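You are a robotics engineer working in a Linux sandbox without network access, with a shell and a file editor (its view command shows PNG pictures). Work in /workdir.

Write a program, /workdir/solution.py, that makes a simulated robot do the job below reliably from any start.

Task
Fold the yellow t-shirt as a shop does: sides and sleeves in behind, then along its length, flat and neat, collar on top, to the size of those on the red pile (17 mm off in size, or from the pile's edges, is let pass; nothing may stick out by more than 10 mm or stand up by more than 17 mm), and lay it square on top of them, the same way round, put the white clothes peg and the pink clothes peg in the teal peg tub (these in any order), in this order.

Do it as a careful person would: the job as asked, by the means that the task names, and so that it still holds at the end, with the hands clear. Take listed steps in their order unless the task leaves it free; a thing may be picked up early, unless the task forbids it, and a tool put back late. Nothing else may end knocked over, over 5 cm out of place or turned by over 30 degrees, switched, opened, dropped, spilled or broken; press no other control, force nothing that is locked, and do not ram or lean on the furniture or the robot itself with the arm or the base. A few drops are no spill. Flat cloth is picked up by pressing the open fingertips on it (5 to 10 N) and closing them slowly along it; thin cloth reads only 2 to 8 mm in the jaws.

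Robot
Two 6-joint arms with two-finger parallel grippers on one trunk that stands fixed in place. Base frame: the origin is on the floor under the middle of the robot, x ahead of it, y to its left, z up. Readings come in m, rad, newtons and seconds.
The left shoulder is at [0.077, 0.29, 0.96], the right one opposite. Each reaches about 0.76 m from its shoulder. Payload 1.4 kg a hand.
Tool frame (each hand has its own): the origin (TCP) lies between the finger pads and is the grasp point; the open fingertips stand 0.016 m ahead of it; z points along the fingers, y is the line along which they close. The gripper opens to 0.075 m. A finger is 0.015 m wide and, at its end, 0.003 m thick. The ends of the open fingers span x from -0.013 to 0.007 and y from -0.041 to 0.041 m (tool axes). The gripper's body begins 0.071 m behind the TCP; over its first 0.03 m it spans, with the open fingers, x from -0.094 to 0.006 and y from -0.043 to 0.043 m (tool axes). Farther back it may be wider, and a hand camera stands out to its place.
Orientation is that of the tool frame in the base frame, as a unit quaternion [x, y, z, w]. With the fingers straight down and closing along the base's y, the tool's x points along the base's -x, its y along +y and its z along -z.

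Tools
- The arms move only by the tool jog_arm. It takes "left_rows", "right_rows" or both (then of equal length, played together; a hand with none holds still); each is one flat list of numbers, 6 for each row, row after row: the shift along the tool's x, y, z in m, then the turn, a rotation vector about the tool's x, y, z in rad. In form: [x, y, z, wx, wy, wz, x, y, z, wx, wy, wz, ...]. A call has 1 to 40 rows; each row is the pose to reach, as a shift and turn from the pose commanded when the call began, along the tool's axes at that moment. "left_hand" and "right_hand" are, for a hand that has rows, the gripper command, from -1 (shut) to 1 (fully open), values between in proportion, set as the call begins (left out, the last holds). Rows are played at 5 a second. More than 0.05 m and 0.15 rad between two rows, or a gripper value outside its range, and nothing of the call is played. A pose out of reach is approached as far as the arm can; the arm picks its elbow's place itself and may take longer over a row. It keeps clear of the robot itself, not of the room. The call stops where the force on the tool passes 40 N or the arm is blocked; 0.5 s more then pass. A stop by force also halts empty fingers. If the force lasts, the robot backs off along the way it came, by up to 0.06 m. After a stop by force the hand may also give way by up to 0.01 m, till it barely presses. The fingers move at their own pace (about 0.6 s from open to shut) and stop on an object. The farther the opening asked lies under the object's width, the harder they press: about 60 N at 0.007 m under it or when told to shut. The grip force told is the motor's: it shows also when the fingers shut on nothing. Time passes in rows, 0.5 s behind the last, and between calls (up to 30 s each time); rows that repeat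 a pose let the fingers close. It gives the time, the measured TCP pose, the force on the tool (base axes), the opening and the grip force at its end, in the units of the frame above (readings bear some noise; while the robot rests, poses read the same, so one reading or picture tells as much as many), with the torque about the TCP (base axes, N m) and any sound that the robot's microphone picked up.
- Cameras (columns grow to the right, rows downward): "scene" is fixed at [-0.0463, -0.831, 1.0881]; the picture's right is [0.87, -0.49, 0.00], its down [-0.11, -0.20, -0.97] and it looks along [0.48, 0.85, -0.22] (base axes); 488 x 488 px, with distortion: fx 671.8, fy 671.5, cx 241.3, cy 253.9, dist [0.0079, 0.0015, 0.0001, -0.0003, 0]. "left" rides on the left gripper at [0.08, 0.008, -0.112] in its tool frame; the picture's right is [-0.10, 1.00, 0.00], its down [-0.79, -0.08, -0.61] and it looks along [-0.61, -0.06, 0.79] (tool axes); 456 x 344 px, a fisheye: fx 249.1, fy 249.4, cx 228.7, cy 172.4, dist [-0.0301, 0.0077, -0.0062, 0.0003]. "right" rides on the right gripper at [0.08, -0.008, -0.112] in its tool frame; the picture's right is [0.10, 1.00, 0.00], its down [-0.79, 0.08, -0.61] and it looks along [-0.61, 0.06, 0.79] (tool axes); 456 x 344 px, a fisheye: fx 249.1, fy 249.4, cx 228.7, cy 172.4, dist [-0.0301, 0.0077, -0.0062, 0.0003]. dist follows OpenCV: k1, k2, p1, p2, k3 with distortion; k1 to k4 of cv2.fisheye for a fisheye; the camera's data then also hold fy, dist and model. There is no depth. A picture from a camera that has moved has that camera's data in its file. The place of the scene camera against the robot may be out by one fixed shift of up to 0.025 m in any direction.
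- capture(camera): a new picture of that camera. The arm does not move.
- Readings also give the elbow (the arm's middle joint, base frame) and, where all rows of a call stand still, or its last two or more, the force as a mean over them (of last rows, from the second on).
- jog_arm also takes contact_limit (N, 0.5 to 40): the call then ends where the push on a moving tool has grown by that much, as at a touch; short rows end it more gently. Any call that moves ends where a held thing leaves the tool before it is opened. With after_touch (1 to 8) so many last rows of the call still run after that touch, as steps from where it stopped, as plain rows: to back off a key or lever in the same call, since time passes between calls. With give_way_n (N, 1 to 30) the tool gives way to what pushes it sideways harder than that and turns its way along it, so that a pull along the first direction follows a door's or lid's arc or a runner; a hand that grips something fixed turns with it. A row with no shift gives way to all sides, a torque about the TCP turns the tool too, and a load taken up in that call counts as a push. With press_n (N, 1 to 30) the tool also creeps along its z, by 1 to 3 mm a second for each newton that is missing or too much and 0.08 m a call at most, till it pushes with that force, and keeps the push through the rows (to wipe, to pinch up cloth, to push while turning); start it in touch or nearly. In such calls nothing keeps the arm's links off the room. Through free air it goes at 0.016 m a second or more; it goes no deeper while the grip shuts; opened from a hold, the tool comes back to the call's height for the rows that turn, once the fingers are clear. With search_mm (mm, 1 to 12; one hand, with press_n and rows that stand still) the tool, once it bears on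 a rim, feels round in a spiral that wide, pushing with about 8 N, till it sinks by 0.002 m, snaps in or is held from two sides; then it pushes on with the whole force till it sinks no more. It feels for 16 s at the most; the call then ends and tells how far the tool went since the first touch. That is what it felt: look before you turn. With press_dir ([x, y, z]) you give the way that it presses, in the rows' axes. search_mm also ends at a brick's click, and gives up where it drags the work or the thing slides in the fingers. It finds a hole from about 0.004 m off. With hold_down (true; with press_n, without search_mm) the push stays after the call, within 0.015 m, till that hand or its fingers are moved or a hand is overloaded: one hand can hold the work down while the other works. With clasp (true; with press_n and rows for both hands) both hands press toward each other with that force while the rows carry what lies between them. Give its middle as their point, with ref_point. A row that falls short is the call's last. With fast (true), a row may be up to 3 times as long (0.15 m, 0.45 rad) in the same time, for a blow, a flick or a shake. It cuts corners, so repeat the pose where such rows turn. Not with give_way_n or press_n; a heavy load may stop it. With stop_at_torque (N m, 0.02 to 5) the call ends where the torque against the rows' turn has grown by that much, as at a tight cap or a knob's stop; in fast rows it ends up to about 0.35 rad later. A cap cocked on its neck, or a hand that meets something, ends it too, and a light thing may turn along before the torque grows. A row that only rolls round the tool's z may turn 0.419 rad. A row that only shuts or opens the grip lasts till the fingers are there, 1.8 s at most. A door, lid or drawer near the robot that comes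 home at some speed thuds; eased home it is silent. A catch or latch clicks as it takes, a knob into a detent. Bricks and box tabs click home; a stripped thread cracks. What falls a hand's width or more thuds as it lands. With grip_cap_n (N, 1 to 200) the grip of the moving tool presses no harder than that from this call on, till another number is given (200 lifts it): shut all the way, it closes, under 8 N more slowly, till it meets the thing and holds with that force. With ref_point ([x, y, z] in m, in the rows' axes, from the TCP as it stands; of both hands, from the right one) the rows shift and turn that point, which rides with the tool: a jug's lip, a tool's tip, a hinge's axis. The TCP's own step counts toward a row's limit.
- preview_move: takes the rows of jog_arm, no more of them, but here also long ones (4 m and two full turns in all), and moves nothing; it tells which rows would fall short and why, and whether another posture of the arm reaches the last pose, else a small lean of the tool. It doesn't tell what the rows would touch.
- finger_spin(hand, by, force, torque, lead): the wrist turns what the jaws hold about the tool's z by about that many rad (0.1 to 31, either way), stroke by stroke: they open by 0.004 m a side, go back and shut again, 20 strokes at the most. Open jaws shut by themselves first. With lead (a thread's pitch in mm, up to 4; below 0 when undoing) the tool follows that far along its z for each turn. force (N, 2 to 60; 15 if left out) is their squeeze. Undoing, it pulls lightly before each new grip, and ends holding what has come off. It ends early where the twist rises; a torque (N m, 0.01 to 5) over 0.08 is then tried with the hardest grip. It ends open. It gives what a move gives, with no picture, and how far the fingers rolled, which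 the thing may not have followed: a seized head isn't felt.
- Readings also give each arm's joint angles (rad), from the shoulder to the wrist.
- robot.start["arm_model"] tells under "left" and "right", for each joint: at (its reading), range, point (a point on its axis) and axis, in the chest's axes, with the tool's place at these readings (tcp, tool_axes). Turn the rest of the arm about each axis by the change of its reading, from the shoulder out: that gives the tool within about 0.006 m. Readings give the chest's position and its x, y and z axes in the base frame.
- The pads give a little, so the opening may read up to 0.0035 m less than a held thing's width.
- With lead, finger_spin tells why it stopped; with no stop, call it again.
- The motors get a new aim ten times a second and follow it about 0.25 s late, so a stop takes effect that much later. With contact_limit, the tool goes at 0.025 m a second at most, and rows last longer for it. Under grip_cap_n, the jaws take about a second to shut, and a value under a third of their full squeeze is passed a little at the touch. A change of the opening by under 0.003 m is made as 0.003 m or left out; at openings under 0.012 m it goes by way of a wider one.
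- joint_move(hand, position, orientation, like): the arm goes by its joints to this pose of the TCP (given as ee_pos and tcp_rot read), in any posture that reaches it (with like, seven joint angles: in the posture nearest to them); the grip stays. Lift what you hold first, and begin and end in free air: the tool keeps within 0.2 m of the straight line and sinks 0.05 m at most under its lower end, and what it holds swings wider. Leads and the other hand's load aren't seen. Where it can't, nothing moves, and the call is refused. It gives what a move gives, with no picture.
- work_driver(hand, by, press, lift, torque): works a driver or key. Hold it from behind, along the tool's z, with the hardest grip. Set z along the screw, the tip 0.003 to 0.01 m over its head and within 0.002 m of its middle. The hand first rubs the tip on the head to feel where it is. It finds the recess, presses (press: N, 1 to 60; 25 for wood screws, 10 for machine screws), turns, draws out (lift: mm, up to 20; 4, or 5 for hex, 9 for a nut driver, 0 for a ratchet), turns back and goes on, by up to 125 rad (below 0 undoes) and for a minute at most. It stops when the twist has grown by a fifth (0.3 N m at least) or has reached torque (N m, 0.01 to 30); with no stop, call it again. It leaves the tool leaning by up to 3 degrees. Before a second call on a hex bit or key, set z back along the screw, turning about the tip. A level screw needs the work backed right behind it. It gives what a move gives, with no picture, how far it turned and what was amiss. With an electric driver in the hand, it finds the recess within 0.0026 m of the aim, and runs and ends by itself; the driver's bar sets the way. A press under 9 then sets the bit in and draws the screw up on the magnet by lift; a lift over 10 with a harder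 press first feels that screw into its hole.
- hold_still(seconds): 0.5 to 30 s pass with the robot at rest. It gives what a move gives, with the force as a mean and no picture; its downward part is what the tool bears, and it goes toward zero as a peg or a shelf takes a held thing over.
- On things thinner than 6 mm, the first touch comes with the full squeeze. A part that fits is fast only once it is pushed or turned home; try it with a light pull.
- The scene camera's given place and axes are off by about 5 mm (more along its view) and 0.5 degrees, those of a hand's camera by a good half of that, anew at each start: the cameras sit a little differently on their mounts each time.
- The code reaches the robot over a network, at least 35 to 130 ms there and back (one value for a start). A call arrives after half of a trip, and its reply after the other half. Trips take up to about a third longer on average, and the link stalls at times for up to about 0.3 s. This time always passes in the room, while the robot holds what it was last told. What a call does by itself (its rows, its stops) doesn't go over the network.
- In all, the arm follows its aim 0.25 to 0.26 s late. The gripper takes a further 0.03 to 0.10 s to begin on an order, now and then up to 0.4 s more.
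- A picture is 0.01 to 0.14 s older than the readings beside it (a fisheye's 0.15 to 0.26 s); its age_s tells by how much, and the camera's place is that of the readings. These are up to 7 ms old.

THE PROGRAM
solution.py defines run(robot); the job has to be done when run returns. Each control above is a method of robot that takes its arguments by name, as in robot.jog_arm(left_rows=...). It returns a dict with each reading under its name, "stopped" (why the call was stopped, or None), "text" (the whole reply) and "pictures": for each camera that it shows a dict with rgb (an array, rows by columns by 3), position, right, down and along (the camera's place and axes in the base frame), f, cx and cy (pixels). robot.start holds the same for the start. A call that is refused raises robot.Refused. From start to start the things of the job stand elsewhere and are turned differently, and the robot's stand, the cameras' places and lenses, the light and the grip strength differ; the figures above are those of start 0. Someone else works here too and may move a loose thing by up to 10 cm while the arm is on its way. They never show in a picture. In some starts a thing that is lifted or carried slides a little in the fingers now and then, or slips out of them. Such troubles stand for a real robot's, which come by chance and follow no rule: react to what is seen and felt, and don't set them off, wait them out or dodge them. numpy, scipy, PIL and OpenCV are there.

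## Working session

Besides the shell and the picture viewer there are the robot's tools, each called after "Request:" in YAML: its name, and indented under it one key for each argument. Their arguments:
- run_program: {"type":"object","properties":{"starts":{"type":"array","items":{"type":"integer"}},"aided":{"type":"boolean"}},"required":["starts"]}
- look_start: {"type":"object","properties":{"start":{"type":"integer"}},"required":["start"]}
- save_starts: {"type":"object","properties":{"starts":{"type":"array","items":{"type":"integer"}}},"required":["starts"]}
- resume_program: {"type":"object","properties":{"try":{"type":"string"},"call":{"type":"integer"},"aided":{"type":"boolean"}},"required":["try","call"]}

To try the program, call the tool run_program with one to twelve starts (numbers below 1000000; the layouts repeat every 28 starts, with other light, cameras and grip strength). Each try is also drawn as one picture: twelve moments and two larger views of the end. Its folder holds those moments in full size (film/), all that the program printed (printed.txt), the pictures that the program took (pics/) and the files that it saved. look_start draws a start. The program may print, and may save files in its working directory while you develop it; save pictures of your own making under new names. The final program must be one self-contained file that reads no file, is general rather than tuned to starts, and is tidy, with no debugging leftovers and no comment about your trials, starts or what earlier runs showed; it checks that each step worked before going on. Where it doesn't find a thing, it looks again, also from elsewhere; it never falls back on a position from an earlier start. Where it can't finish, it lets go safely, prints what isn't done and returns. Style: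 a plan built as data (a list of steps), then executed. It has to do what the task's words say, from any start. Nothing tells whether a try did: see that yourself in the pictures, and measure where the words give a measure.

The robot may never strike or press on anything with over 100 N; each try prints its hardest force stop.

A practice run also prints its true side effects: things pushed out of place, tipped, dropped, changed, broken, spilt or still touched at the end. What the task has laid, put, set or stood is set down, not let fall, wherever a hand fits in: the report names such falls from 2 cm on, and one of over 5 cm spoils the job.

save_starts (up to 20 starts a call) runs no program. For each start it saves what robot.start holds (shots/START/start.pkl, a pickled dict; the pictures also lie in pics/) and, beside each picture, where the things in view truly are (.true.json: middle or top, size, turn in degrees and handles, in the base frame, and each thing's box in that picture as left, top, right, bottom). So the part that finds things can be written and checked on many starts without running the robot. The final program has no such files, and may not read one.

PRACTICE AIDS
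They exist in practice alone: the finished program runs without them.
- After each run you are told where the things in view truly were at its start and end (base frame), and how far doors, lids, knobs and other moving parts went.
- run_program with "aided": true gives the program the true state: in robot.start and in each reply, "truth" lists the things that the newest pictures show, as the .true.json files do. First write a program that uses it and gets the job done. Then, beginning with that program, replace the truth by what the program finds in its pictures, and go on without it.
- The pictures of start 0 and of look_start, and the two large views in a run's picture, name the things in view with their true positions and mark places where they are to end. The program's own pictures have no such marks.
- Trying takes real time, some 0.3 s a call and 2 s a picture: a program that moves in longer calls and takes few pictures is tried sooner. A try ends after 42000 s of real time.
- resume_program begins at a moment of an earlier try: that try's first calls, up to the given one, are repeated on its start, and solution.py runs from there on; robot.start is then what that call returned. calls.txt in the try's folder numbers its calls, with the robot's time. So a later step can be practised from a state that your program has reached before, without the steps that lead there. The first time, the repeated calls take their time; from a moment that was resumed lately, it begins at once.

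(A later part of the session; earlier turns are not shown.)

```bash
cd /workdir && cat src/k_fold.py src/l_stack.py src/y_plan.py
```

```text
# ---------------------------------------------------------------- folding

STRIP_WIDTH, PINCH_DEPTH, LOOP = 0.183, 0.018, 0.027
STRIP_AREA = list(itertools.product(np.linspace(-0.14, 0.13, 6), np.linspace(-0.03, 0.47, 10)))


class Strip:
    """The shirt with both sides folded in: its frame, at the middle of the hem, and its width along its length."""

    def __init__(self, outline, frame):
        for _ in range(2):
            x, y = frame.local(outline.points).T
            facing = (outline.normals @ frame.axes.T)[:, 0]
            slant, middle = np.mean([np.polyfit(y[on], x[on], 1) for on in
                                     ((side * facing > 0.7) & (abs(y - 0.2) < 0.18) for side in (-1, 1))], 0)
            frame = Frame(frame(middle, np.median(y[(abs(x - middle) < 0.07) & (y < 0.2)])), frame.turn - slant)
        self.frame, self.points = frame, frame.local(outline.points)
        x, y = self.points.T
        self.length = y.max()
        self.sides = np.array([[pick(x[abs(y - share * self.length) < 0.015]) for pick in (min, max)]
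                               for share in np.linspace(0.08, 0.85, 6)])
        self.widths = np.diff(self.sides)[:, 0]


class Folder:
    """Folds the spread shirt."""

    def __init__(self, rig, scene, hands, eyes, spreader):
        self.rig, self.scene, self.hands, self.eyes, self.spreader = rig, scene, hands, eyes, spreader
        self.sight = self.frame = self.strip = self.packet = None

    def move(self, options, grasp=PINCH):
        """Pinches the cloth, takes it along the first of the ways that can be followed, and lets go."""
        course = self.hands.plan(options, grasp)
        if course is None:
            raise Trouble("the shirt is out of reach")
        if not self.hands.take(course):
            raise Trouble("the fingers did not get hold of the shirt")
        held = self.hands.follow(course)
        self.hands.set_down(course, -1, 0.015 + grasp.least)
        if not held:
            raise Trouble("the shirt slipped out of the fingers")
        return course

    def spread(self):
        self.sight, self.frame = self.spreader.spread()

    def fold_first_side(self):
        """Hangs the shirt by the line of the fold and lays it face down, the side on top."""
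        grips, points = {}, self.frame.local(self.sight.outline.points)
        for arm in self.rig.arms:
            edge = (arm.sign * points[abs(points[:, 0] + FOLD_LINE) < 0.003, 1]).min()
            grips[arm] = Grip(self.frame(-FOLD_LINE, arm.sign * (edge + PINCH_DEPTH)),
                              self.frame.turn + arm.sign * ALONG, 0.3)
        if not self.spreader.hang(grips, FOLDING_LAY):
            raise Trouble("the line of the first fold is out of reach")
        self.sight = self.eyes.look()
        open_half = COLLAR + FLANKS[-1] + HEMS[-1]
        self.frame = self.sight.outline.find(open_half)[0]
        if self.sight.shows(open_half, self.frame) < 0.6 or self.sight.face_up(self.frame):
            raise Trouble("the first side is not folded neatly")

    def turn_in(self, outward, inset, closing, rise, shift):
        """Turns the corner that lies farthest `outward` over the second fold, on a low arc."""
        frame = self.frame
        points = frame.local(self.sight.outline.points)
        edge = points[(points[:, 0] > 0.04) & (abs(points[:, 1] - 0.2) < 0.17)]
        held = points[(points @ outward).argmax()] + inset
        fold = np.polyval(np.polyfit(edge[:, 1], edge[:, 0], 1), held[1]) - STRIP_WIDTH
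        goal = np.array([2 * fold - LOOP - held[0], held[1] + shift])
        arc = ((0, -0.003, 0.8), (0.03, 0.015, 0.8), (0.3, rise, 0.6), (0.7, rise, 0.3), (1, 0.005 + 0.3 * rise, 0.15))
        stations = [station(frame(held + (goal - held) * share), height, frame.turn + closing * (1 - 2 * share), 0.3,
                            -share, tilt) for share, height, tilt in arc]
        self.move(ways_through({arm: stations}, 0.02) for arm in self.rig.arms)

    def fold_second_side(self):
        self.turn_in((-1.0, -1.0), (PINCH_DEPTH, 0.01), 0.0, 0.035, 0.0)
        self.sight = self.eyes.look()

    def fold_second_sleeve(self):
        self.turn_in((-1.0, 0.1), (0.025, 0.0), 0.6, 0.07, 0.025)
        self.scene.shirt = self.frame(STRIP_AREA)
        self.strip = Strip(self.eyes.look(0.008).outline, self.frame)
        if abs(self.strip.widths - STRIP_WIDTH).max() > 0.04:
            raise Trouble("the second side is not folded neatly")

    def collar_ways(self, near, far, tow):
        strip, frame, stations = self.strip, self.strip.frame, {}
        for arm, side, edge in zip((far, near), (-1, 1), strip.sides[-1]):
            x = edge - side * 0.017
            top = strip.points[abs(strip.points[:, 0] - x) < 0.004, 1].max() - PINCH_DEPTH
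            arc = ((top, -0.003, 1, 0, 0.8), (top + 0.015, 0.02, 1, 0, 0.8), (top + tow - 0.01, 0.07, 1, 0, 0.8),
                   (top + tow - 0.04, 0.09, 0.6, 0, 0.8), (tow + 0.255, 0.09, -0.4, -0.3, 0.8),
                   (tow + 0.09, 0.075, -1, -0.7, 0.5), (tow + 0.4 - top, 0.022, -1, -1.0, 0.25))
            stations[arm] = [station(frame(x, y), height, frame.turn - ALONG - 0.7 * side * askew, 0.25, lean, tilt)
                             for y, height, askew, lean, tilt in arc]
        return ways_through(stations, np.array([20, 22, 20, 25, 25, 18]) / 1000)

    def fold_length(self):
        """Draws the strip straight by its shoulders and turns them over onto the hem."""
        frame = self.strip.frame
        course = self.move(self.collar_ways(near, far, tow) for near, far in itertools.permutations(self.rig.arms[::-1])
                           for tow in np.arange(0.11, 0.27, 0.03) if near.spare_reach(frame(0.08, tow), 0.03) > 0.02)
        shoulders = np.mean([way.places[-1, :2] for way in course.ways], 0)
        self.measure(Frame(shoulders + 0.07 * frame.up, frame.turn + np.pi), 0.0)

    def measure(self, expected, height):
        self.scene.shirt = disc(expected.origin, 0.19)
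        self.sight = self.eyes.look(height + 0.015)
        self.packet = Packet(self.sight.outline, expected.turn)
        if abs(self.packet.size - FOLDED).max() > 0.04:
            raise Trouble("the folded shirt is not of the pile's size")


# ---------------------------------------------------------------- onto the pile

WEDGE = Grasp(0.072, 1.5, 0.004, slide=0.105)
WEDGE_HEIGHT, WEDGE_LEAN, WEDGE_TURN, WEDGE_INSET = 0.037, 1.35, ALONG + 0.15, np.array([-0.03, 0.08])
LEAD_TURN, LEAD_SHIFT = -0.3, np.array([0.02, 0.0])


class Stacker:
    """Draws the folded shirt over the table and up onto the pile."""

    def __init__(self, rig, scene, hands, eyes, folder):
        self.rig, self.scene, self.hands, self.eyes, self.folder = rig, scene, hands, eyes, folder

    def climb(self, arm):
        """The way of a hand that holds the right corner of the fold between level fingers."""
        packet, pile = self.folder.packet, self.scene.pile
        hold, first = packet.size / 2 * [1, -1] + WEDGE_INSET, packet.frame.turn + WEDGE_TURN
        turn = wrap(pile.turn - packet.frame.turn) + LEAD_TURN
        stops = [(packet.frame(hold + (0.07, -0.02)), WEDGE_HEIGHT, 0.05)]
        stops += [(pile(hold + LEAD_SHIFT + (-short, 0.22 * short)), PILE_HEIGHT + height, share)
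                  for short, height, share in ((0.29, -0.005, 0.85), (0.23, 0.05, 1), (0.18, 0.045, 1), (0.12, 0.022, 1))]
        stops = [(packet.frame(hold), WEDGE_HEIGHT, 0),
                 *((arm.within_reach(place, height), height, share) for place, height, share in stops),
                 (pile(hold + LEAD_SHIFT), PILE_HEIGHT + 0.016, 1)]
        return ways_through({arm: [station(place, height, first + share * turn, 0.1, WEDGE_LEAN, 0.1)
                                   for place, height, share in stops]}, 0.015)

    def stack(self):
        self.scene.find_pile()
        self.folder.move((self.climb(arm) for arm in self.rig.arms[::-1]), WEDGE)
        self.folder.measure(self.scene.pile, PILE_HEIGHT)


# ---------------------------------------------------------------- the plan

MOST_FRESH_STARTS = 4


class Step:
    """One step of the plan. If it fails and `again` names an earlier step, the plan goes on from there."""

    def __init__(self, name, action, *arguments, again=None):
        self.name, self.action, self.arguments, self.again = name, action, arguments, again


def make_plan(rig):
    scene = Scene(rig)
    hands, eyes = Hands(rig, scene), Eyes(rig, scene)
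    pegs = Pegs(rig, scene, hands)
    folder = Folder(rig, scene, hands, eyes, Spreader(rig, scene, hands, eyes))
    stacker = Stacker(rig, scene, hands, eyes, folder)
    spread = "spread the shirt"
    return [Step("find the things", scene.explore),
            *(Step(f"move the {peg} aside", pegs.clear_away, peg) for peg in PEGS),
            Step(spread, folder.spread),
            Step("fold in the first side", folder.fold_first_side, again=spread),
            Step("fold in the second side", folder.fold_second_side, again=spread),
            Step("fold in the second sleeve", folder.fold_second_sleeve, again=spread),
            Step("fold it along its length", folder.fold_length, again=spread),
            Step("lay it on the pile", stacker.stack, again=spread),
            *(Step(f"put the {peg} in the tub", pegs.put_in_tub, peg) for peg in PEGS)]


def execute(plan):
    """Does the steps in their order; gives those that are not done."""
    names, index, fresh_starts = [step.name for step in plan], 0, 0
    while index < len(plan):
        step = plan[index]
        try:
            step.action(*step.arguments)
            index += 1
        except Trouble as trouble:
            print(f"{step.name}: {trouble}")
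            if step.again is None or fresh_starts == MOST_FRESH_STARTS:
                break
            index, fresh_starts = names.index(step.again), fresh_starts + 1
    return names[index:]


def run(robot):
    rig = Rig(robot)
    left_undone = execute(make_plan(rig))
    for arm in rig.arms:
        rig.rest(arm)
    print("Not done: " + ", ".join(left_undone) if left_undone else "Done.")
```

```bash
cd /workdir && cat src/a_geometry.py src/c_motion.py
```

```text
"""Spreads, folds and stacks a t-shirt, then puts two clothes pegs into their tub."""

import copy
import itertools

import cv2
import numpy as np
from scipy import ndimage
from scipy.linalg import solveh_banded
from scipy.spatial import cKDTree
from scipy.spatial.transform import Rotation

cv2.setNumThreads(1)


class Trouble(Exception):
    """A step could not be done."""


# ---------------------------------------------------------------- geometry

TABLE = 0.74
UP = np.array([0.0, 0.0, 1.0])


def rot_x(a):
    c, s = np.cos(a), np.sin(a)
    return np.array([[1, 0, 0], [0, c, -s], [0, s, c]])


def rot_y(a):
    c, s = np.cos(a), np.sin(a)
    return np.array([[c, 0, s], [0, 1, 0], [-s, 0, c]])


def rot_z(a):
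    c, s = np.cos(a), np.sin(a)
    return np.array([[c, -s, 0], [s, c, 0], [0, 0, 1]])


def rot_of(vector):
    return cv2.Rodrigues(np.asarray(vector, float))[0]


def turn_of(matrix):
    return Rotation.from_matrix(matrix).as_rotvec()


def norm(v):
    return np.linalg.norm(v, axis=-1)


def unit(v):
    v = np.asarray(v, float)
    return v / (norm(v)[..., None] + 1e-12)


def heading(angle):
    return np.array([np.cos(angle), np.sin(angle)])


def angle_of(v):
    return np.arctan2(v[1], v[0])


def left_of(v):
    return np.array([-v[1], v[0]])


def wrap(angle, period=2 * np.pi):
    return (angle + period / 2) % period - period / 2


def above(xy, height):
    return np.array([xy[0], xy[1], TABLE + height])


def disc(centre, radius):
    """Places spread evenly over a disc."""
    index = np.arange(80) + 0.5
    return centre + (heading(2.4 * index) * radius * np.sqrt(index / 80)).T


def on_plane(xy, height):
    xy = np.asarray(xy, float)
    return np.concatenate([xy, np.full(xy.shape[:-1] + (1,), TABLE + height)], -1)


# ---------------------------------------------------------------- kinematics
# Poses are those of the point between the fingertips.

BASES = {"left": np.array([0.06, 0.3, 0.96]), "right": np.array([0.06, -0.3, 0.96])}
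SHOULDER, UPPER_ARM, FOREARM, FOREARM_BEND, WRIST = 0.02, 0.264, 0.2522, -0.2401, 0.074
TIP_AHEAD = 0.016
TIP = np.array([0.044, 0.0, 0.1663 + TIP_AHEAD])
JOINT_LOW = np.array([-2.4, -1.0, 0.45, -1.49, -1.45, -2.0])
JOINT_HIGH = np.array([2.4, 2.0, 2.95, 1.49, 1.45, 2.0])
JOINT_LAG = np.array([0.004, 0.011, 0.010, 0.008, 0.008, 0.007])
JOINT_STIFFNESS = np.array([80.0, 80.0, 80.0, 10.0, 10.0, 10.0])
LINK_MASSES = np.array([1.2, 0.9, 0.45, 0.35, 0.7])
JAW_OPEN = 0.075


def skeleton(base, q):
    """Points on the six joint axes, the axes, and the tool's orientation."""
    swing = rot_z(q[0])
    pitch = q[1] + q[2] + q[3]
    points = [base, base + SHOULDER * swing[:, 0]]
    for length, a in ((UPPER_ARM, q[1]), (FOREARM, q[1] + q[2] + FOREARM_BEND), (WRIST, pitch), (0, 0)):
        points.append(points[-1] + length * (np.sin(a) * swing[:, 0] + np.cos(a) * UP))
    wrist = swing @ rot_y(pitch)
    tool = wrist @ rot_x(q[4]) @ rot_z(q[5])
    return np.array(points), np.array([UP, *[swing[:, 1]] * 3, wrist[:, 0], tool[:, 2]]), tool


def forward(base, q):
    points, _, tool = skeleton(base, q)
    return points[5] + tool @ TIP, tool


def inverse(base, p, tool):
    """Joint angles for a pose; the elbow is straight where it is out of reach."""
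    wrist = p - tool @ TIP - base
    swing = np.arctan2(wrist[1], wrist[0])
    m = rot_z(-swing) @ tool
    pitch = np.arctan2(m[0, 2], m[2, 2]) % (2 * np.pi)
    x = np.hypot(wrist[0], wrist[1]) - SHOULDER - WRIST * np.sin(pitch)
    z = wrist[2] - WRIST * np.cos(pitch)
    elbow = np.arccos(np.clip((x * x + z * z - UPPER_ARM**2 - FOREARM**2) / (2 * UPPER_ARM * FOREARM), -1, 1))
    lift = np.arctan2(x, z) - np.arctan2(FOREARM * np.sin(elbow), UPPER_ARM + FOREARM * np.cos(elbow))
    elbow -= FOREARM_BEND
    return np.array([swing, lift, elbow, pitch - lift - elbow,
                     np.arcsin(np.clip(-m[1, 2], -1, 1)), np.arctan2(m[1, 0], m[1, 1])])


def gravity_load(points, axes, tool):
    centres = np.array([(points[1] + points[2]) / 2, (points[2] + points[3]) / 2, points[4] + 0.03 * axes[4],
                        points[4], points[4] + 0.08 * tool[:, 2]])
    load = np.zeros(6)
    for j in range(1, 5):
        lever = LINK_MASSES[j - 1:] @ (centres[j - 1:] - points[j])
        load[j] = 9.81 * (lever[0] * axes[j][1] - lever[1] * axes[j][0])
    return load


def tool_frame(facing, lean=0.0, roll=0.0):
    """Fingers down, leaning by `lean` toward the direction `facing`; unrolled, they close across it."""
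    return rot_z(facing) @ rot_y(np.pi - lean) @ rot_z(roll)


class Arm:
    """One arm: its calibration, and where it has been told to go."""

    # joint offsets, camera shift, camera turn, sag, backlash, base shift
    ERROR_SPREAD = np.r_[[0.02] * 3, [0.05] * 3, [0.004] * 3, [0.006] * 3, [0.002] * 4, [0.002] * 6, [0.004] * 3]

    def __init__(self, side, start):
        self.side = side
        self.sign = 1 if side == "left" else -1
        self.base = BASES[side]
        self.error = np.zeros(len(self.ERROR_SPREAD))
        self.way = np.zeros(6)
        self.jaw = JAW_OPEN
        self.in_step = self.holding = False
        self.update(start)
        self.aim = self.read.copy()
        self.command = self.read.copy()
        picture = start["pictures"][side]
        p, tool = forward(self.base, self.read)
        self.lens = Lens(picture)
        self.mount = tool.T @ (np.array(picture["position"]) - p), tool.T @ camera_axes(picture)

    def update(self, reply):
        j = reply[self.side + "_joint angles"]
        s = -self.sign
        self.read = np.array([s * j[0], j[1], j[3], j[4], s * (j[5] - np.pi / 2), s * j[6]])
        self.width = reply[self.side + "_grip_width"]

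    def joint_error(self, q):
        sag = np.r_[0, self.error[12:16], 0]
        return self.error[:6] + sag * gravity_load(*skeleton(self.base, q))

    def pose_at(self, q, way=0.0):
        """The true pose that goes with the readings q."""
        return forward(self.base + self.error[22:25], q + self.joint_error(q) + self.error[16:22] * way)

    def pose(self):
        return self.pose_at(self.read, self.way)

    def aimed_pose(self):
        return self.pose_at(self.aim)

    def joints_for(self, p, tool):
        q = inverse(self.base + self.error[22:25], p, tool)
        return q - self.joint_error(q)

    def camera_at(self, q, way=0.0):
        p, tool = self.pose_at(q, way)
        return p + tool @ (self.mount[0] + self.error[6:9]), tool @ rot_of(self.error[9:12]) @ self.mount[1]

    def bearing(self, p):
        return angle_of((np.asarray(p)[..., :2] - self.base[:2]).T)

    def distance(self, p):
        return norm(np.asarray(p)[..., :2] - self.base[:2])

    def spare_reach(self, places, height):
        """Roughly how much farther the fingertips could go."""
        return 0.77 - np.hypot(self.distance(places) - SHOULDER, (TABLE + height - self.base[2]) * 1.1)

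    def spare_pinch(self, places, closing, twist):
        """The same with both fingertips on the table, closing within `twist` of a direction."""
        askew = abs(wrap(closing - self.bearing(places) - np.pi / 2, np.pi))
        return 0.52 + 0.13 * np.cos(np.maximum(askew - twist, 0)) - self.distance(places)

    def within_reach(self, place, height):
        return place + unit(self.base[:2] - place) * max(0.015 - self.spare_reach(place, height), 0)

    def rest_joints(self):
        return np.array([0.65 * self.sign, -0.3, 1.5, 1.4, 0.0, 0.0])


# ---------------------------------------------------------------- motion

class Rig:
    """Moves both arms in the base frame, making up for their calibration and friction."""

    def __init__(self, robot):
        self.robot = robot
        self.left, self.right = Arm("left", robot.start), Arm("right", robot.start)
        self.arms = [self.left, self.right]
        self.outlooks = {arm: self.make_outlooks(arm) for arm in self.arms}

    def other(self, arm):
        return self.right if arm is self.left else self.left

    def note(self, reply):
        for arm in self.arms:
            arm.update(reply)

    def get_in_step(self, arm, q):
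        """An absolute move, after which the commanded pose is known."""
        p, tool = forward(arm.base, q)
        reply = self.robot.joint_move(hand=arm.side, position=(p - TIP_AHEAD * tool[:, 2]).tolist(),
                                      orientation=Rotation.from_matrix(tool).as_quat().tolist())
        arm.way = np.sign(q - arm.read)
        self.note(reply)
        arm.aim, arm.command, arm.in_step = q.copy(), q.copy(), True

    def recover(self, arm):
        """After a call that broke off: up into free air and back in step."""
        p, tool = forward(arm.base, arm.read)
        away = 0.04 * UP * (p[2] < TABLE + 0.12) + 0.02 * unit(forward(arm.base, arm.rest_joints())[0] - p)
        self.note(self.robot.jog_arm(**{arm.side + "_rows": [float(x) for share in (0.7, 1.4)
                                                             for x in (*(share * tool.T @ away), 0, 0, 0)]}))
        for q in (np.clip(arm.read, JOINT_LOW + 0.05, JOINT_HIGH - 0.05), arm.rest_joints()):
            try:
                return self.get_in_step(arm, q)
            except self.robot.Refused:
                continue
        raise Trouble(f"the {arm.side} arm is stuck")

    @staticmethod
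    def commands(arm, track, pushes):
        """Joint commands that lead the track by the friction and press down with the given forces."""
        way, last, out = arm.way, arm.aim, []
        for q, push in zip(track, pushes):
            way = np.clip(way + (q - last) / 0.004, -1, 1)
            points, axes, tool = skeleton(arm.base, q)
            torque = np.cross(axes, points[5] + tool @ TIP - points) @ (-push * UP)
            out.append(q + JOINT_LAG * way + torque / JOINT_STIFFNESS)
            last = q
        return np.clip(out, JOINT_LOW - [0, 0, 0.08, 0.03, 0.03, 0.04], JOINT_HIGH + 0.035), way

    def play(self, tracks, jaws=None, push=0.0, settle=0):
        """Plays joint tracks of equal length; False if the robot broke them off."""
        count = len(next(iter(tracks.values())))
        plans, ways = {}, {}
        for arm, track in tracks.items():
            commands, ways[arm] = self.commands(arm, track, np.broadcast_to(push, count))
            plans[arm] = [arm.command, *commands, *[commands[-1]] * settle]
        longest, i = 0.0, 1
        while i < len(plans[arm]):
            size = max(self.row_size(a, plan[i - 1], plan[i]) for a, plan in plans.items())
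            if size > 2.9:
                for plan in plans.values():
                    plan.insert(i, (plan[i - 1] + plan[i]) / 2)
            else:
                longest, i = max(longest, size), i + 1
        for first in range(1, i, 40):
            call = {"fast": True} if longest > 0.98 else {}
            for arm, plan in plans.items():
                call[arm.side + "_rows"] = self.rows(arm, plan[first - 1], plan[first:first + 40])
                if jaws and arm in jaws:
                    arm.jaw = jaws[arm]
                    call[arm.side + "_hand"] = float(np.clip(2 * arm.jaw / JAW_OPEN - 1, -1, 1))
            reply = self.robot.jog_arm(**call)
            self.note(reply)
            if reply["stopped"] or "out of reach" in reply["text"]:
                for arm in plans:
                    arm.aim, arm.command, arm.in_step = arm.read.copy(), arm.read.copy(), False
                return False
        for arm, plan in plans.items():
            arm.aim, arm.command, arm.way = np.array(tracks[arm][-1]), plan[-1], ways[arm]
        return True

    @staticmethod
    def rows(arm, origin, commands):
        p0, tool0 = forward(arm.base, origin)
        rows = []
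        for q in commands:
            p, tool = forward(arm.base, q)
            rows += [*(tool0.T @ (p - p0 - TIP_AHEAD * (tool[:, 2] - tool0[:, 2]))), *turn_of(tool0.T @ tool)]
        return [float(x) for x in rows]

    def row_size(self, arm, q0, q1):
        row = self.rows(arm, q0, [q1])
        return max(norm(row[:3]) / 0.05, norm(row[3:]) / 0.15)

    def swing(self, goals, jaws=None, settle=0, floor=0.1):
        """Moves by the joints through free air, keeping the fingertips `floor` above the table on the way."""
        count = int(max(np.ceil(abs((q - arm.aim) * [1, 1, 1, 0.7, 0.7, 0.6]).max() / 0.2) for arm, q in goals.items()))
        count = max(count, 1)
        tracks = {}
        for arm, goal in goals.items():
            tracks[arm] = [arm.aim + (goal - arm.aim) * i / count for i in range(1, count + 1)]
            for q in tracks[arm][:-1]:
                while forward(arm.base, q)[0][2] < TABLE + floor and q[1] > -0.9:
                    q[1] -= 0.03
        if not self.play(tracks, jaws, settle=settle):
            for arm in goals:
                self.recover(arm)

    def grip(self, jaws, rows=3, push=0.0):
        return self.play({arm: [arm.aim] * rows for arm in jaws}, jaws, push)

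    def rest(self, *arms):
        goals = {arm: arm.rest_joints() for arm in arms if abs(arm.rest_joints() - arm.aim).max() > 0.02}
        if goals:
            self.swing(goals)

    def snap(self, arm):
        return View(arm, np.array(self.robot.capture(camera=arm.side)["pictures"][arm.side]["rgb"]))

    def view_from(self, arm, q):
        self.swing({arm: q}, {arm: 0.0}, settle=2)
        if arm.width > 0.004:
            self.grip({arm: 0.0}, 2)
        return self.snap(arm)

    @staticmethod
    def make_outlooks(arm):
        """Postures well above the table to look from, with the camera's place and axes in each."""
        postures = np.random.default_rng(1).uniform([-1.2, -0.5, 0.5, 0.3, -0.8, -1.8], [1.2, 1.3, 2.0, 1.48, 0.8, 1.8],
                                                    (7000, 6))
        kept = []
        for q in postures:
            p, tool = forward(arm.base, q)
            if p[2] > TABLE + 0.17 and 0.22 < p[0] < 0.7 and tool[2, 2] < -0.5 and -0.1 < p[1] * arm.sign < 0.48:
                kept.append((q, p + tool @ arm.mount[0], tool @ arm.mount[1]))
        return [np.array(column) for column in zip(*kept)]

    def outlook_quality(self, arm, points):
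        """For each outlook and point, how sharply and how squarely the point is seen."""
        _, places, axes = self.outlooks[arm]
        offsets = points - places[:, None]
        at = np.clip(arm.lens.pixels(offsets @ axes), 0, [455, 343]).astype(int)
        clear = ndimage.binary_erosion(clear_pixels(arm.side, True), iterations=6)
        return clear[at[..., 1], at[..., 0]] * abs(offsets[..., 2])**3 / norm(offsets)**4

    def free_outlooks(self, arm):
        """Parks the other arm unless it holds something, and tells which outlooks can be reached past it."""
        other = self.other(arm)
        if not other.holding:
            self.rest(other)
        balls = bodies(arm.base, np.linspace(arm.rest_joints(), self.outlooks[arm][0], 3)[1:])[3]
        gaps = norm(balls[..., None, :] - bodies(other.base, other.aim)[3]) - BALLS - BALLS[:, None]
        return gaps.min((0, 2, 3)) > 0.05

    def look_at(self, arm, places, count):
        """`count` views that together show these places on the table best."""
        quality = self.outlook_quality(arm, on_plane(places, 0.0)) * self.free_outlooks(arm)[:, None]
        chosen = []
        for _ in range(3 * count):
            chosen = chosen[1:] if len(chosen) == count else chosen
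            had = quality[chosen].max(0) if chosen else 0.0
            chosen.append(np.log(np.maximum(quality, had) + 0.01 * quality + 0.05).sum(1).argmax())
        postures = sorted(self.outlooks[arm][0][chosen], key=lambda q: abs(q - arm.aim).max())
        return [self.view_from(arm, np.clip(q - arm.joint_error(q), JOINT_LOW, JOINT_HIGH)) for q in postures]

    def look_round(self, arm, places, count):
        """Views of these places from `count` different sides, taken as they are asked for."""
        self.rest(self.other(arm))
        postures, cameras, _ = self.outlooks[arm]
        merit = np.log(self.outlook_quality(arm, on_plane(places, 0.02)) + 0.05).sum(1)
        for _ in range(count):
            best = merit.argmax()
            merit[norm(cameras - cameras[best]) < 0.09] = -np.inf
            yield self.view_from(arm, np.clip(postures[best] - arm.joint_error(postures[best]), JOINT_LOW, JOINT_HIGH))

    def by_distance(self, place):
        return sorted(self.arms, key=lambda arm: (arm.holding, arm.distance(place)))
```

```bash
cd /workdir && cat src/f_shapes.py src/g_scene.py src/m_pegs.py
```

```text
# ---------------------------------------------------------------- outlines and patterns

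class Line:
    """Evenly spaced points along a line, with the normals to its right."""

    def __init__(self, corners, step=0.004):
        corners = np.asarray(corners, float)
        along = np.r_[0, np.cumsum(norm(np.diff(corners, axis=0)))]
        marks = np.linspace(0, along[-1], max(int(along[-1] / step), 1) + 1)
        knots = np.array([np.interp(marks, along, column) for column in corners.T]).T
        self.points, self.normals = (knots[1:] + knots[:-1]) / 2, unit(np.diff(knots, axis=0))[:, ::-1] * [1, -1]

    def __add__(self, other):
        joined = copy.copy(self)
        joined.points, joined.normals = np.r_[self.points, other.points], np.r_[self.normals, other.normals]
        return joined

    def widened(self, by):
        return self.points + by * self.normals


class Frame:
    """Where a pattern lies on the table, or many such places at once."""

    def __init__(self, origin, turn):
        self.origin, self.turn = np.asarray(origin, float), turn
        self.across, self.up = self.axes = np.array([heading(turn).T, heading(turn + np.pi / 2).T])

    def __call__(self, *local):
        local = np.squeeze(local)
        return self.origin + local[..., :1] * self.across + local[..., 1:] * self.up

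    def __getitem__(self, index):
        return Frame(self.origin[index], self.turn[index])

    def local(self, places):
        return (places - self.origin) @ self.axes.T


class Outline:
    """The rim of the largest patch of a mask."""

    def __init__(self, mask, grid):
        contours = cv2.findContours(mask.astype(np.uint8), cv2.RETR_EXTERNAL, cv2.CHAIN_APPROX_NONE)[0]
        contour = max(contours, key=cv2.contourArea)
        self.grid, self.area = grid, cv2.contourArea(contour) * grid.cell**2
        self.mask = cv2.drawContours(np.zeros(mask.shape, np.uint8), [contour], 0, 1, -1)
        rim = ndimage.gaussian_filter1d(grid.places(contour[:, 0]), 0.002 / grid.cell, axis=0, mode="wrap")
        line = Line(np.r_[rim, rim[:1]], 0.002)
        self.normals = unit(ndimage.gaussian_filter1d(line.normals, 1.5, axis=0, mode="wrap"))
        self.points = line.points + self.normals * grid.cell / 2
        self.centre = centroid(self.points)
        self.tree = cKDTree(np.c_[self.points, 0.008 * self.normals])

    def misses(self, pattern, frame):
        """For each point of the placed pattern, how far off the rim is in place and direction, and its index."""
        return self.tree.query(np.c_[frame(pattern.points), 0.008 * pattern.normals @ frame.axes])

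    def agreement(self, pattern, frame, tolerance=0.005):
        return np.exp(-0.5 * (self.misses(pattern, frame)[0] / tolerance)**2).mean()

    def refine(self, pattern, frame, reach=0.015):
        for scale in np.geomspace(reach, 0.004, 8):
            misses, nearest = self.misses(pattern, frame)
            points, normals = frame(pattern.points), pattern.normals @ frame.axes
            pivot = points.mean(0)
            rows = np.c_[normals, (left_of((points - pivot).T).T * normals).sum(1)]
            weighted = rows.T / (1 + (misses / scale)**2)**2
            step = np.linalg.solve(weighted @ rows + np.diag([0.3, 0.3, 0.003]),
                                   weighted @ ((self.points[nearest] - points) * normals).sum(1))
            frame = Frame(pivot + step[:2] + rot_z(step[2])[:2, :2] @ (frame.origin - pivot), frame.turn + step[2])
        return frame

    def find(self, pattern, count=8):
        """The frames in which the pattern fits best, best first."""
        points, normals, peaks = self.points[::2], self.normals[::2], []
        pivot = pattern.points.mean(0)
        for turn in np.arange(0, 2 * np.pi, 0.1):
            frame = Frame((0, 0), turn)
            i, j = np.nonzero(normals @ (pattern.normals @ frame.axes).T > 0.95)
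            votes, xs, ys = np.histogram2d(*(points[i] - frame(pattern.points - pivot)[j] - self.centre).T,
                                           np.arange(-0.4, 0.4, 0.008))
            votes = cv2.GaussianBlur(votes, (0, 0), 1)
            x, y = np.unravel_index(votes.argmax(), votes.shape)
            peaks.append((votes.max(), Frame(self.centre + [xs[x] + 0.004, ys[y] + 0.004] - frame(pivot), turn)))
        frames = [self.refine(pattern, frame) for _, frame in sorted(peaks, key=lambda peak: -peak[0])[:count]]
        return sorted(frames, key=lambda frame: -self.agreement(pattern, frame))


def mirrored(corners):
    return [(-x, y) for x, y in corners[::-1]]


def both_sides(corners):
    return {1: Line(corners), -1: Line(mirrored(corners))}


# The flat shirt: x runs across it and y up from the middle of its hem.
HALF_BODY, ARMPIT, NECK_PEAK = 0.159, 0.258, (0.051, 0.437)
SHOULDER_END, CUFF = (0.137, 0.394), [(0.195, 0.240), (0.240, 0.311)]
HALF_COLLAR = [(0.075, 0.421), (0.060, 0.427), NECK_PEAK, (0.036, 0.429), (0.02, 0.425), (0.0, 0.423)]
COLLAR = Line(HALF_COLLAR + mirrored(HALF_COLLAR))
SLOPES = both_sides([SHOULDER_END, HALF_COLLAR[0]])
SLEEVES = both_sides([(HALF_BODY, ARMPIT), *CUFF, (0.21, 0.343), (0.173, 0.373), SHOULDER_END])
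SIDES = both_sides([(HALF_BODY, 0.0), (HALF_BODY, ARMPIT - 0.02)])
HEMS = both_sides([(0.0, 0.0), (HALF_BODY, 0.0)])
YOKE = COLLAR + SLOPES[1] + SLOPES[-1]
BODY = YOKE + SIDES[1] + SIDES[-1] + HEMS[1] + HEMS[-1]


class Packet:
    """The rectangle that a folded shirt fills, from its outline and roughly its turn."""

    def __init__(self, outline, turn):
        for _ in range(4):
            askew = wrap(angle_of(outline.normals.T) - turn, np.pi / 2)
            straight = (abs(askew) < 0.25) & (Frame(outline.centre, turn).local(outline.points)[:, 1] < 0.07)
            turn += askew[straight].sum() / (straight.sum() + 1)
        frame = Frame(outline.centre, turn)
        x, y = frame.local(outline.points).T
        left, right = (np.median(x[(abs(y) < 0.06) & (side * x > 0)]) for side in (-1, 1))
        fold, top = np.median(y[(abs(x) < 0.05) & (y < 0)]), (y[x < 0].max() + y[x > 0].max()) / 2
        self.frame = Frame(frame((left + right) / 2, (fold + top) / 2), turn)
        self.size = np.array([right - left, top - fold])


# ---------------------------------------------------------------- the things on the table

PEGS = ("white peg", "pink peg")
SIZES = {"white peg": (0.07, 0.021, 0.016), "pink peg": (0.07, 0.021, 0.016), "tub": (0.11, 0.075, 0.04)}
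FOLDED, PILE_HEIGHT = np.array([0.189, 0.229]), 0.042


def long_axis(outline):
    m = cv2.moments(np.float32(outline) * 1000)
    return np.arctan2(2 * m["mu11"], m["mu20"] - m["mu02"]) / 2


def shared_outline(views, grid, height, colour):
    """The outline, at this height, of what has the colour in every view that sees it."""
    mask, seen = True, False
    for view in views:
        image, quality = rectify(view, grid, height)
        mask, seen = mask & (colour(Colours(image)) | (quality <= 0)), seen | (quality > 0)
    mask = ndimage.binary_opening(mask & seen, iterations=2)
    if mask.sum() * grid.cell**2 < 0.002:
        raise Trouble("a thing is not where it was seen before")
    return Outline(mask, grid)


class Scene:
    """Where the things lie, and where the table is free."""

    def __init__(self, rig):
        self.rig, self.survey = rig, Survey(rig)
        self.things = {}
        self.pile = self.shirt = None

    def explore(self):
        self.survey.run()
        self.map_table()
        self.find_pile()
        for name in SIZES:
            self.locate(name)

    def map_table(self):
        """Finds the shirt, and beyond it where the table's other things begin."""
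        grid = Grid((0.45, 0.25), 0.75, 0.01)
        places = grid.all_places()[self.survey.margin(grid.all_places()) > 0.03]
        counts = np.zeros((len(places), 3))
        for view in self.survey.views:
            colours = Colours(view.image())
            masks = np.dstack([view.clear(), colours.table, colours.shirt]) & view.clear()[..., None]
            at = np.clip(view.pixels(on_plane(places, 0.0)), 0, [455, 343]).astype(int)
            counts += masks[at[:, 1], at[:, 0]]
        seen, bare, yellow = counts.T
        shirt = (yellow > 0.5 * seen) & (yellow > 3)
        if not shirt.any():
            raise Trouble("the yellow shirt is not in sight")
        table = Frame(np.median(places[shirt], axis=0), self.survey.table[0])
        self.shirt = disc(table.origin, 0.17)
        along = table.local(places)[:, 1]
        taken = np.sort(np.r_[along[(bare < 0.3 * seen) & (along > 0.3) & (places[:, 0] > 0.22)], [0.7] * 9])
        self.things["others"] = Block(table(0.0, taken[8] + 0.49), table.turn, (1.0, 0.5), TABLE + 0.3)
        for arm, columns in self.rig.outlooks.items():
            clear = (self.things["others"].gap(bodies(arm.base, columns[0])[3]) - BALLS).min(1) > 0.02
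            self.rig.outlooks[arm] = [column[clear] for column in columns]

    def find_pile(self):
        place = self.survey.places["pile"]
        for arm in self.rig.by_distance(place):
            views = self.rig.look_round(arm, disc(place, 0.17), 3)
            outline = shared_outline(views, Grid(place, 0.2, 0.001), 0.025, lambda colours: colours.things["pile"])
            collar = outline.find(COLLAR)[0]
            if outline.agreement(COLLAR, collar, 0.003) > 0.75:
                self.pile = Frame(Packet(outline, collar.turn).frame.origin, collar.turn)
                self.things["pile"] = Block(self.pile.origin, collar.turn, FOLDED / 2, TABLE + PILE_HEIGHT)
                return
        raise Trouble("the collar of the red pile is not to be seen")

    def sightings(self, name, place):
        for radius in (0.07, 0.3):
            for arm in self.rig.by_distance(place):
                for view in self.rig.look_round(arm, disc(place, radius), 3):
                    outline = find_landmarks(view, Colours(view.image()), 0.6).get(name)
                    if outline is not None and self.on_table(centroid(outline)):
                        yield outline

    def locate(self, name):
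        """Looks for a peg or the tub, first where it last was, till it is seen from close by."""
        for _ in range(4):
            last = self.survey.places[name]
            outline = next(self.sightings(name, last), None)
            if outline is None:
                break
            place = self.survey.places[name] = centroid(outline)
            if norm(place - last) < 0.03:
                size = np.array(SIZES[name])
                self.things[name] = Block(place, long_axis(outline), size[:2] / 2, TABLE + size[2])
                return self.things[name]
        raise Trouble(f"the {name} is not to be seen")

    def on_table(self, places):
        return (self.survey.margin(places) > -0.02) & (self.things["others"].gap(places) > -0.02)

    def blocks(self, *but):
        return [block for name, block in self.things.items() if name not in but]

    def room(self, places, *but):
        """How far these places are from the table's edges, the robot and the things."""
        return np.min([self.survey.margin(places)] + [block.gap(places) for block in self.blocks(*but) + TRUNK[:1]], 0)

    def spots(self, step, turns):
        """Frames all over the table."""
        places = Grid((0.45, 0.1), 0.65, step).all_places().reshape(-1, 2)
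        places = places[self.on_table(places)]
        return Frame(np.repeat(places, len(turns), 0), np.tile(turns, len(places)))


# ---------------------------------------------------------------- the pegs

PEG_GRASP = Grasp(0.045, 0.0, 0.006)


class Pegs:
    """Moves the clothes pegs out of the shirt's way, and later into their tub."""

    def __init__(self, rig, scene, hands):
        self.rig, self.scene, self.hands = rig, scene, hands

    @staticmethod
    def ways(arm, peg, place, turn, height):
        closing = peg.turn + np.pi / 2
        swing = arm.bearing(place) - arm.bearing(peg.centre)
        final = closing + swing + wrap(turn - peg.turn - swing, np.pi)
        stops = ((peg.centre, 0.0, closing, 0.06), (peg.centre, 0.08, closing, 0.3), (place, 0.08, final, 0.15),
                 (place, height, final, 0.1))
        return ways_through({arm: [station(*stop, tilt=0.4) for stop in stops]}, np.array([0.02, 0.035, 0.013]))

    def shift(self, name, options, may_lower=lambda view: True):
        """Takes the peg along the first of the ways that can be followed; True if it was set down at its end."""
        hands = self.hands
        course = hands.plan(options, PEG_GRASP, name)
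        if course is None:
            raise Trouble(f"the {name} is out of reach")
        if not hands.take(course):
            return False
        arm, places = course.arms[0], course.ways[0].places
        overhead = np.flatnonzero(norm(places[:, :2] - places[-1, :2]) < 0.001)[0]
        arrived = hands.follow(course, overhead) and may_lower(self.rig.snap(arm)) and hands.follow(course)
        if not arrived and arm.width > HOLDS_CLOTH:
            hands.advance(course, HOLD_ROW)
        self.scene.survey.places[name] = arm.pose()[0][:2]
        hands.let_go([arm], max(arm.width, 0.014) + 0.012)
        return arrived

    def intrusion(self, places):
        """How far these places lie within the part of the table that the shirt needs."""
        along = left_of(heading(self.scene.survey.table[0]))
        return (places - self.scene.pile.origin) @ along

    def parking(self, name, peg):
        """Ways to free spots beside the pile or the tub."""
        scene = self.scene
        spots = scene.spots(0.01, np.arange(0, np.pi, 0.2))
        spots = spots[(self.intrusion(spots.origin) < 0.2) & (scene.survey.margin(spots.origin) > 0.03)]
        rim = ((-0.04, 0), (0.04, 0), (0, -0.035), (0, 0.035), (0, 0), *itertools.product((-0.03, 0.03), (-0.015, 0.015)))
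        room = np.min([scene.room(spots(x, y), name) for x, y in rim], 0)
        cost = worry(-self.intrusion(spots.origin), 0.04) + worry(room - 0.012, 0.008)
        for arm in self.rig.by_distance(scene.things["tub"].centre):
            reach = arm.spare_pinch(spots.origin, spots.turn + np.pi / 2, 0.0)
            costs = np.where((room > 0.004) & (reach > 0), cost + worry(reach - 0.02, 0.01), np.inf)
            for _ in range(4):
                if np.isfinite(costs).any():
                    spot = spots[costs.argmin()]
                    costs[(norm(spots.origin - spot.origin) < 0.03) & (abs(spots.turn - spot.turn) < 0.7)] = np.inf
                    yield self.ways(arm, peg, spot.origin, spot.turn, 0.002)

    def clear_away(self, name):
        """Lays the peg down where the shirt will not sweep over it."""
        moved = False
        for _ in range(5):
            peg = self.scene.locate(name)
            if self.intrusion(peg.centre) < (0.1 if moved else 0.0):
                return
            moved = self.shift(name, self.parking(name, peg))
        raise Trouble(f"the {name} could not be moved aside")

    def contents(self, tub):
        """Where in the tub the pegs that it holds are seen."""
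        grid = Grid(tub.centre, 0.07, 0.001)
        view = next(self.rig.look_round(self.rig.by_distance(tub.centre)[0], disc(tub.centre, 0.07), 1))
        colours, places = Colours(rectify(view, grid, 0.015)[0]), grid.all_places()
        found = {name: places[colours.in_tub[name] & (tub.gap(places) < -0.004)] for name in PEGS}
        return {name: seen.mean(0) for name, seen in found.items() if len(seen) > 150}

    def into_tub(self, peg, tub, contents):
        """Ways into the emptier half of the tub, the deepest first."""
        inside = Frame(tub.centre, tub.turn)
        half = inside(0.0, -np.copysign(0.01, sum(inside.local(place)[1] for place in contents.values())))
        for height in (0.01, 0.02, 0.035, 0.05):
            for arm in self.rig.by_distance(tub.centre):
                nearer = inside(np.clip(inside.local(arm.base[:2]), [-0.012, -0.008], [0.012, 0.008]))
                for place in (half, nearer):
                    yield self.ways(arm, peg, place, tub.turn, height)

    def tub_is_below(self, view):
        tub = self.scene.things["tub"]
        around = on_plane(disc(tub.centre, 0.06), 0.03)
        at = np.clip(view.pixels(around[tub.gap(around[:, :2]) < 0]), 0, [455, 343]).astype(int)[:, ::-1]
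        seen = clear_pixels(view.arm.side, False)[tuple(at.T)]
        return seen.sum() < 8 or Colours(view.image()).table[tuple(at[seen].T)].mean() < 0.3

    def put_in_tub(self, name):
        for _ in range(6):
            tub = self.scene.locate("tub")
            contents = self.contents(tub)
            if name in contents:
                del self.scene.things[name]
                return
            self.shift(name, self.into_tub(self.scene.locate(name), tub, contents), self.tub_is_below)
        raise Trouble(f"the {name} could not be put into the tub")
```

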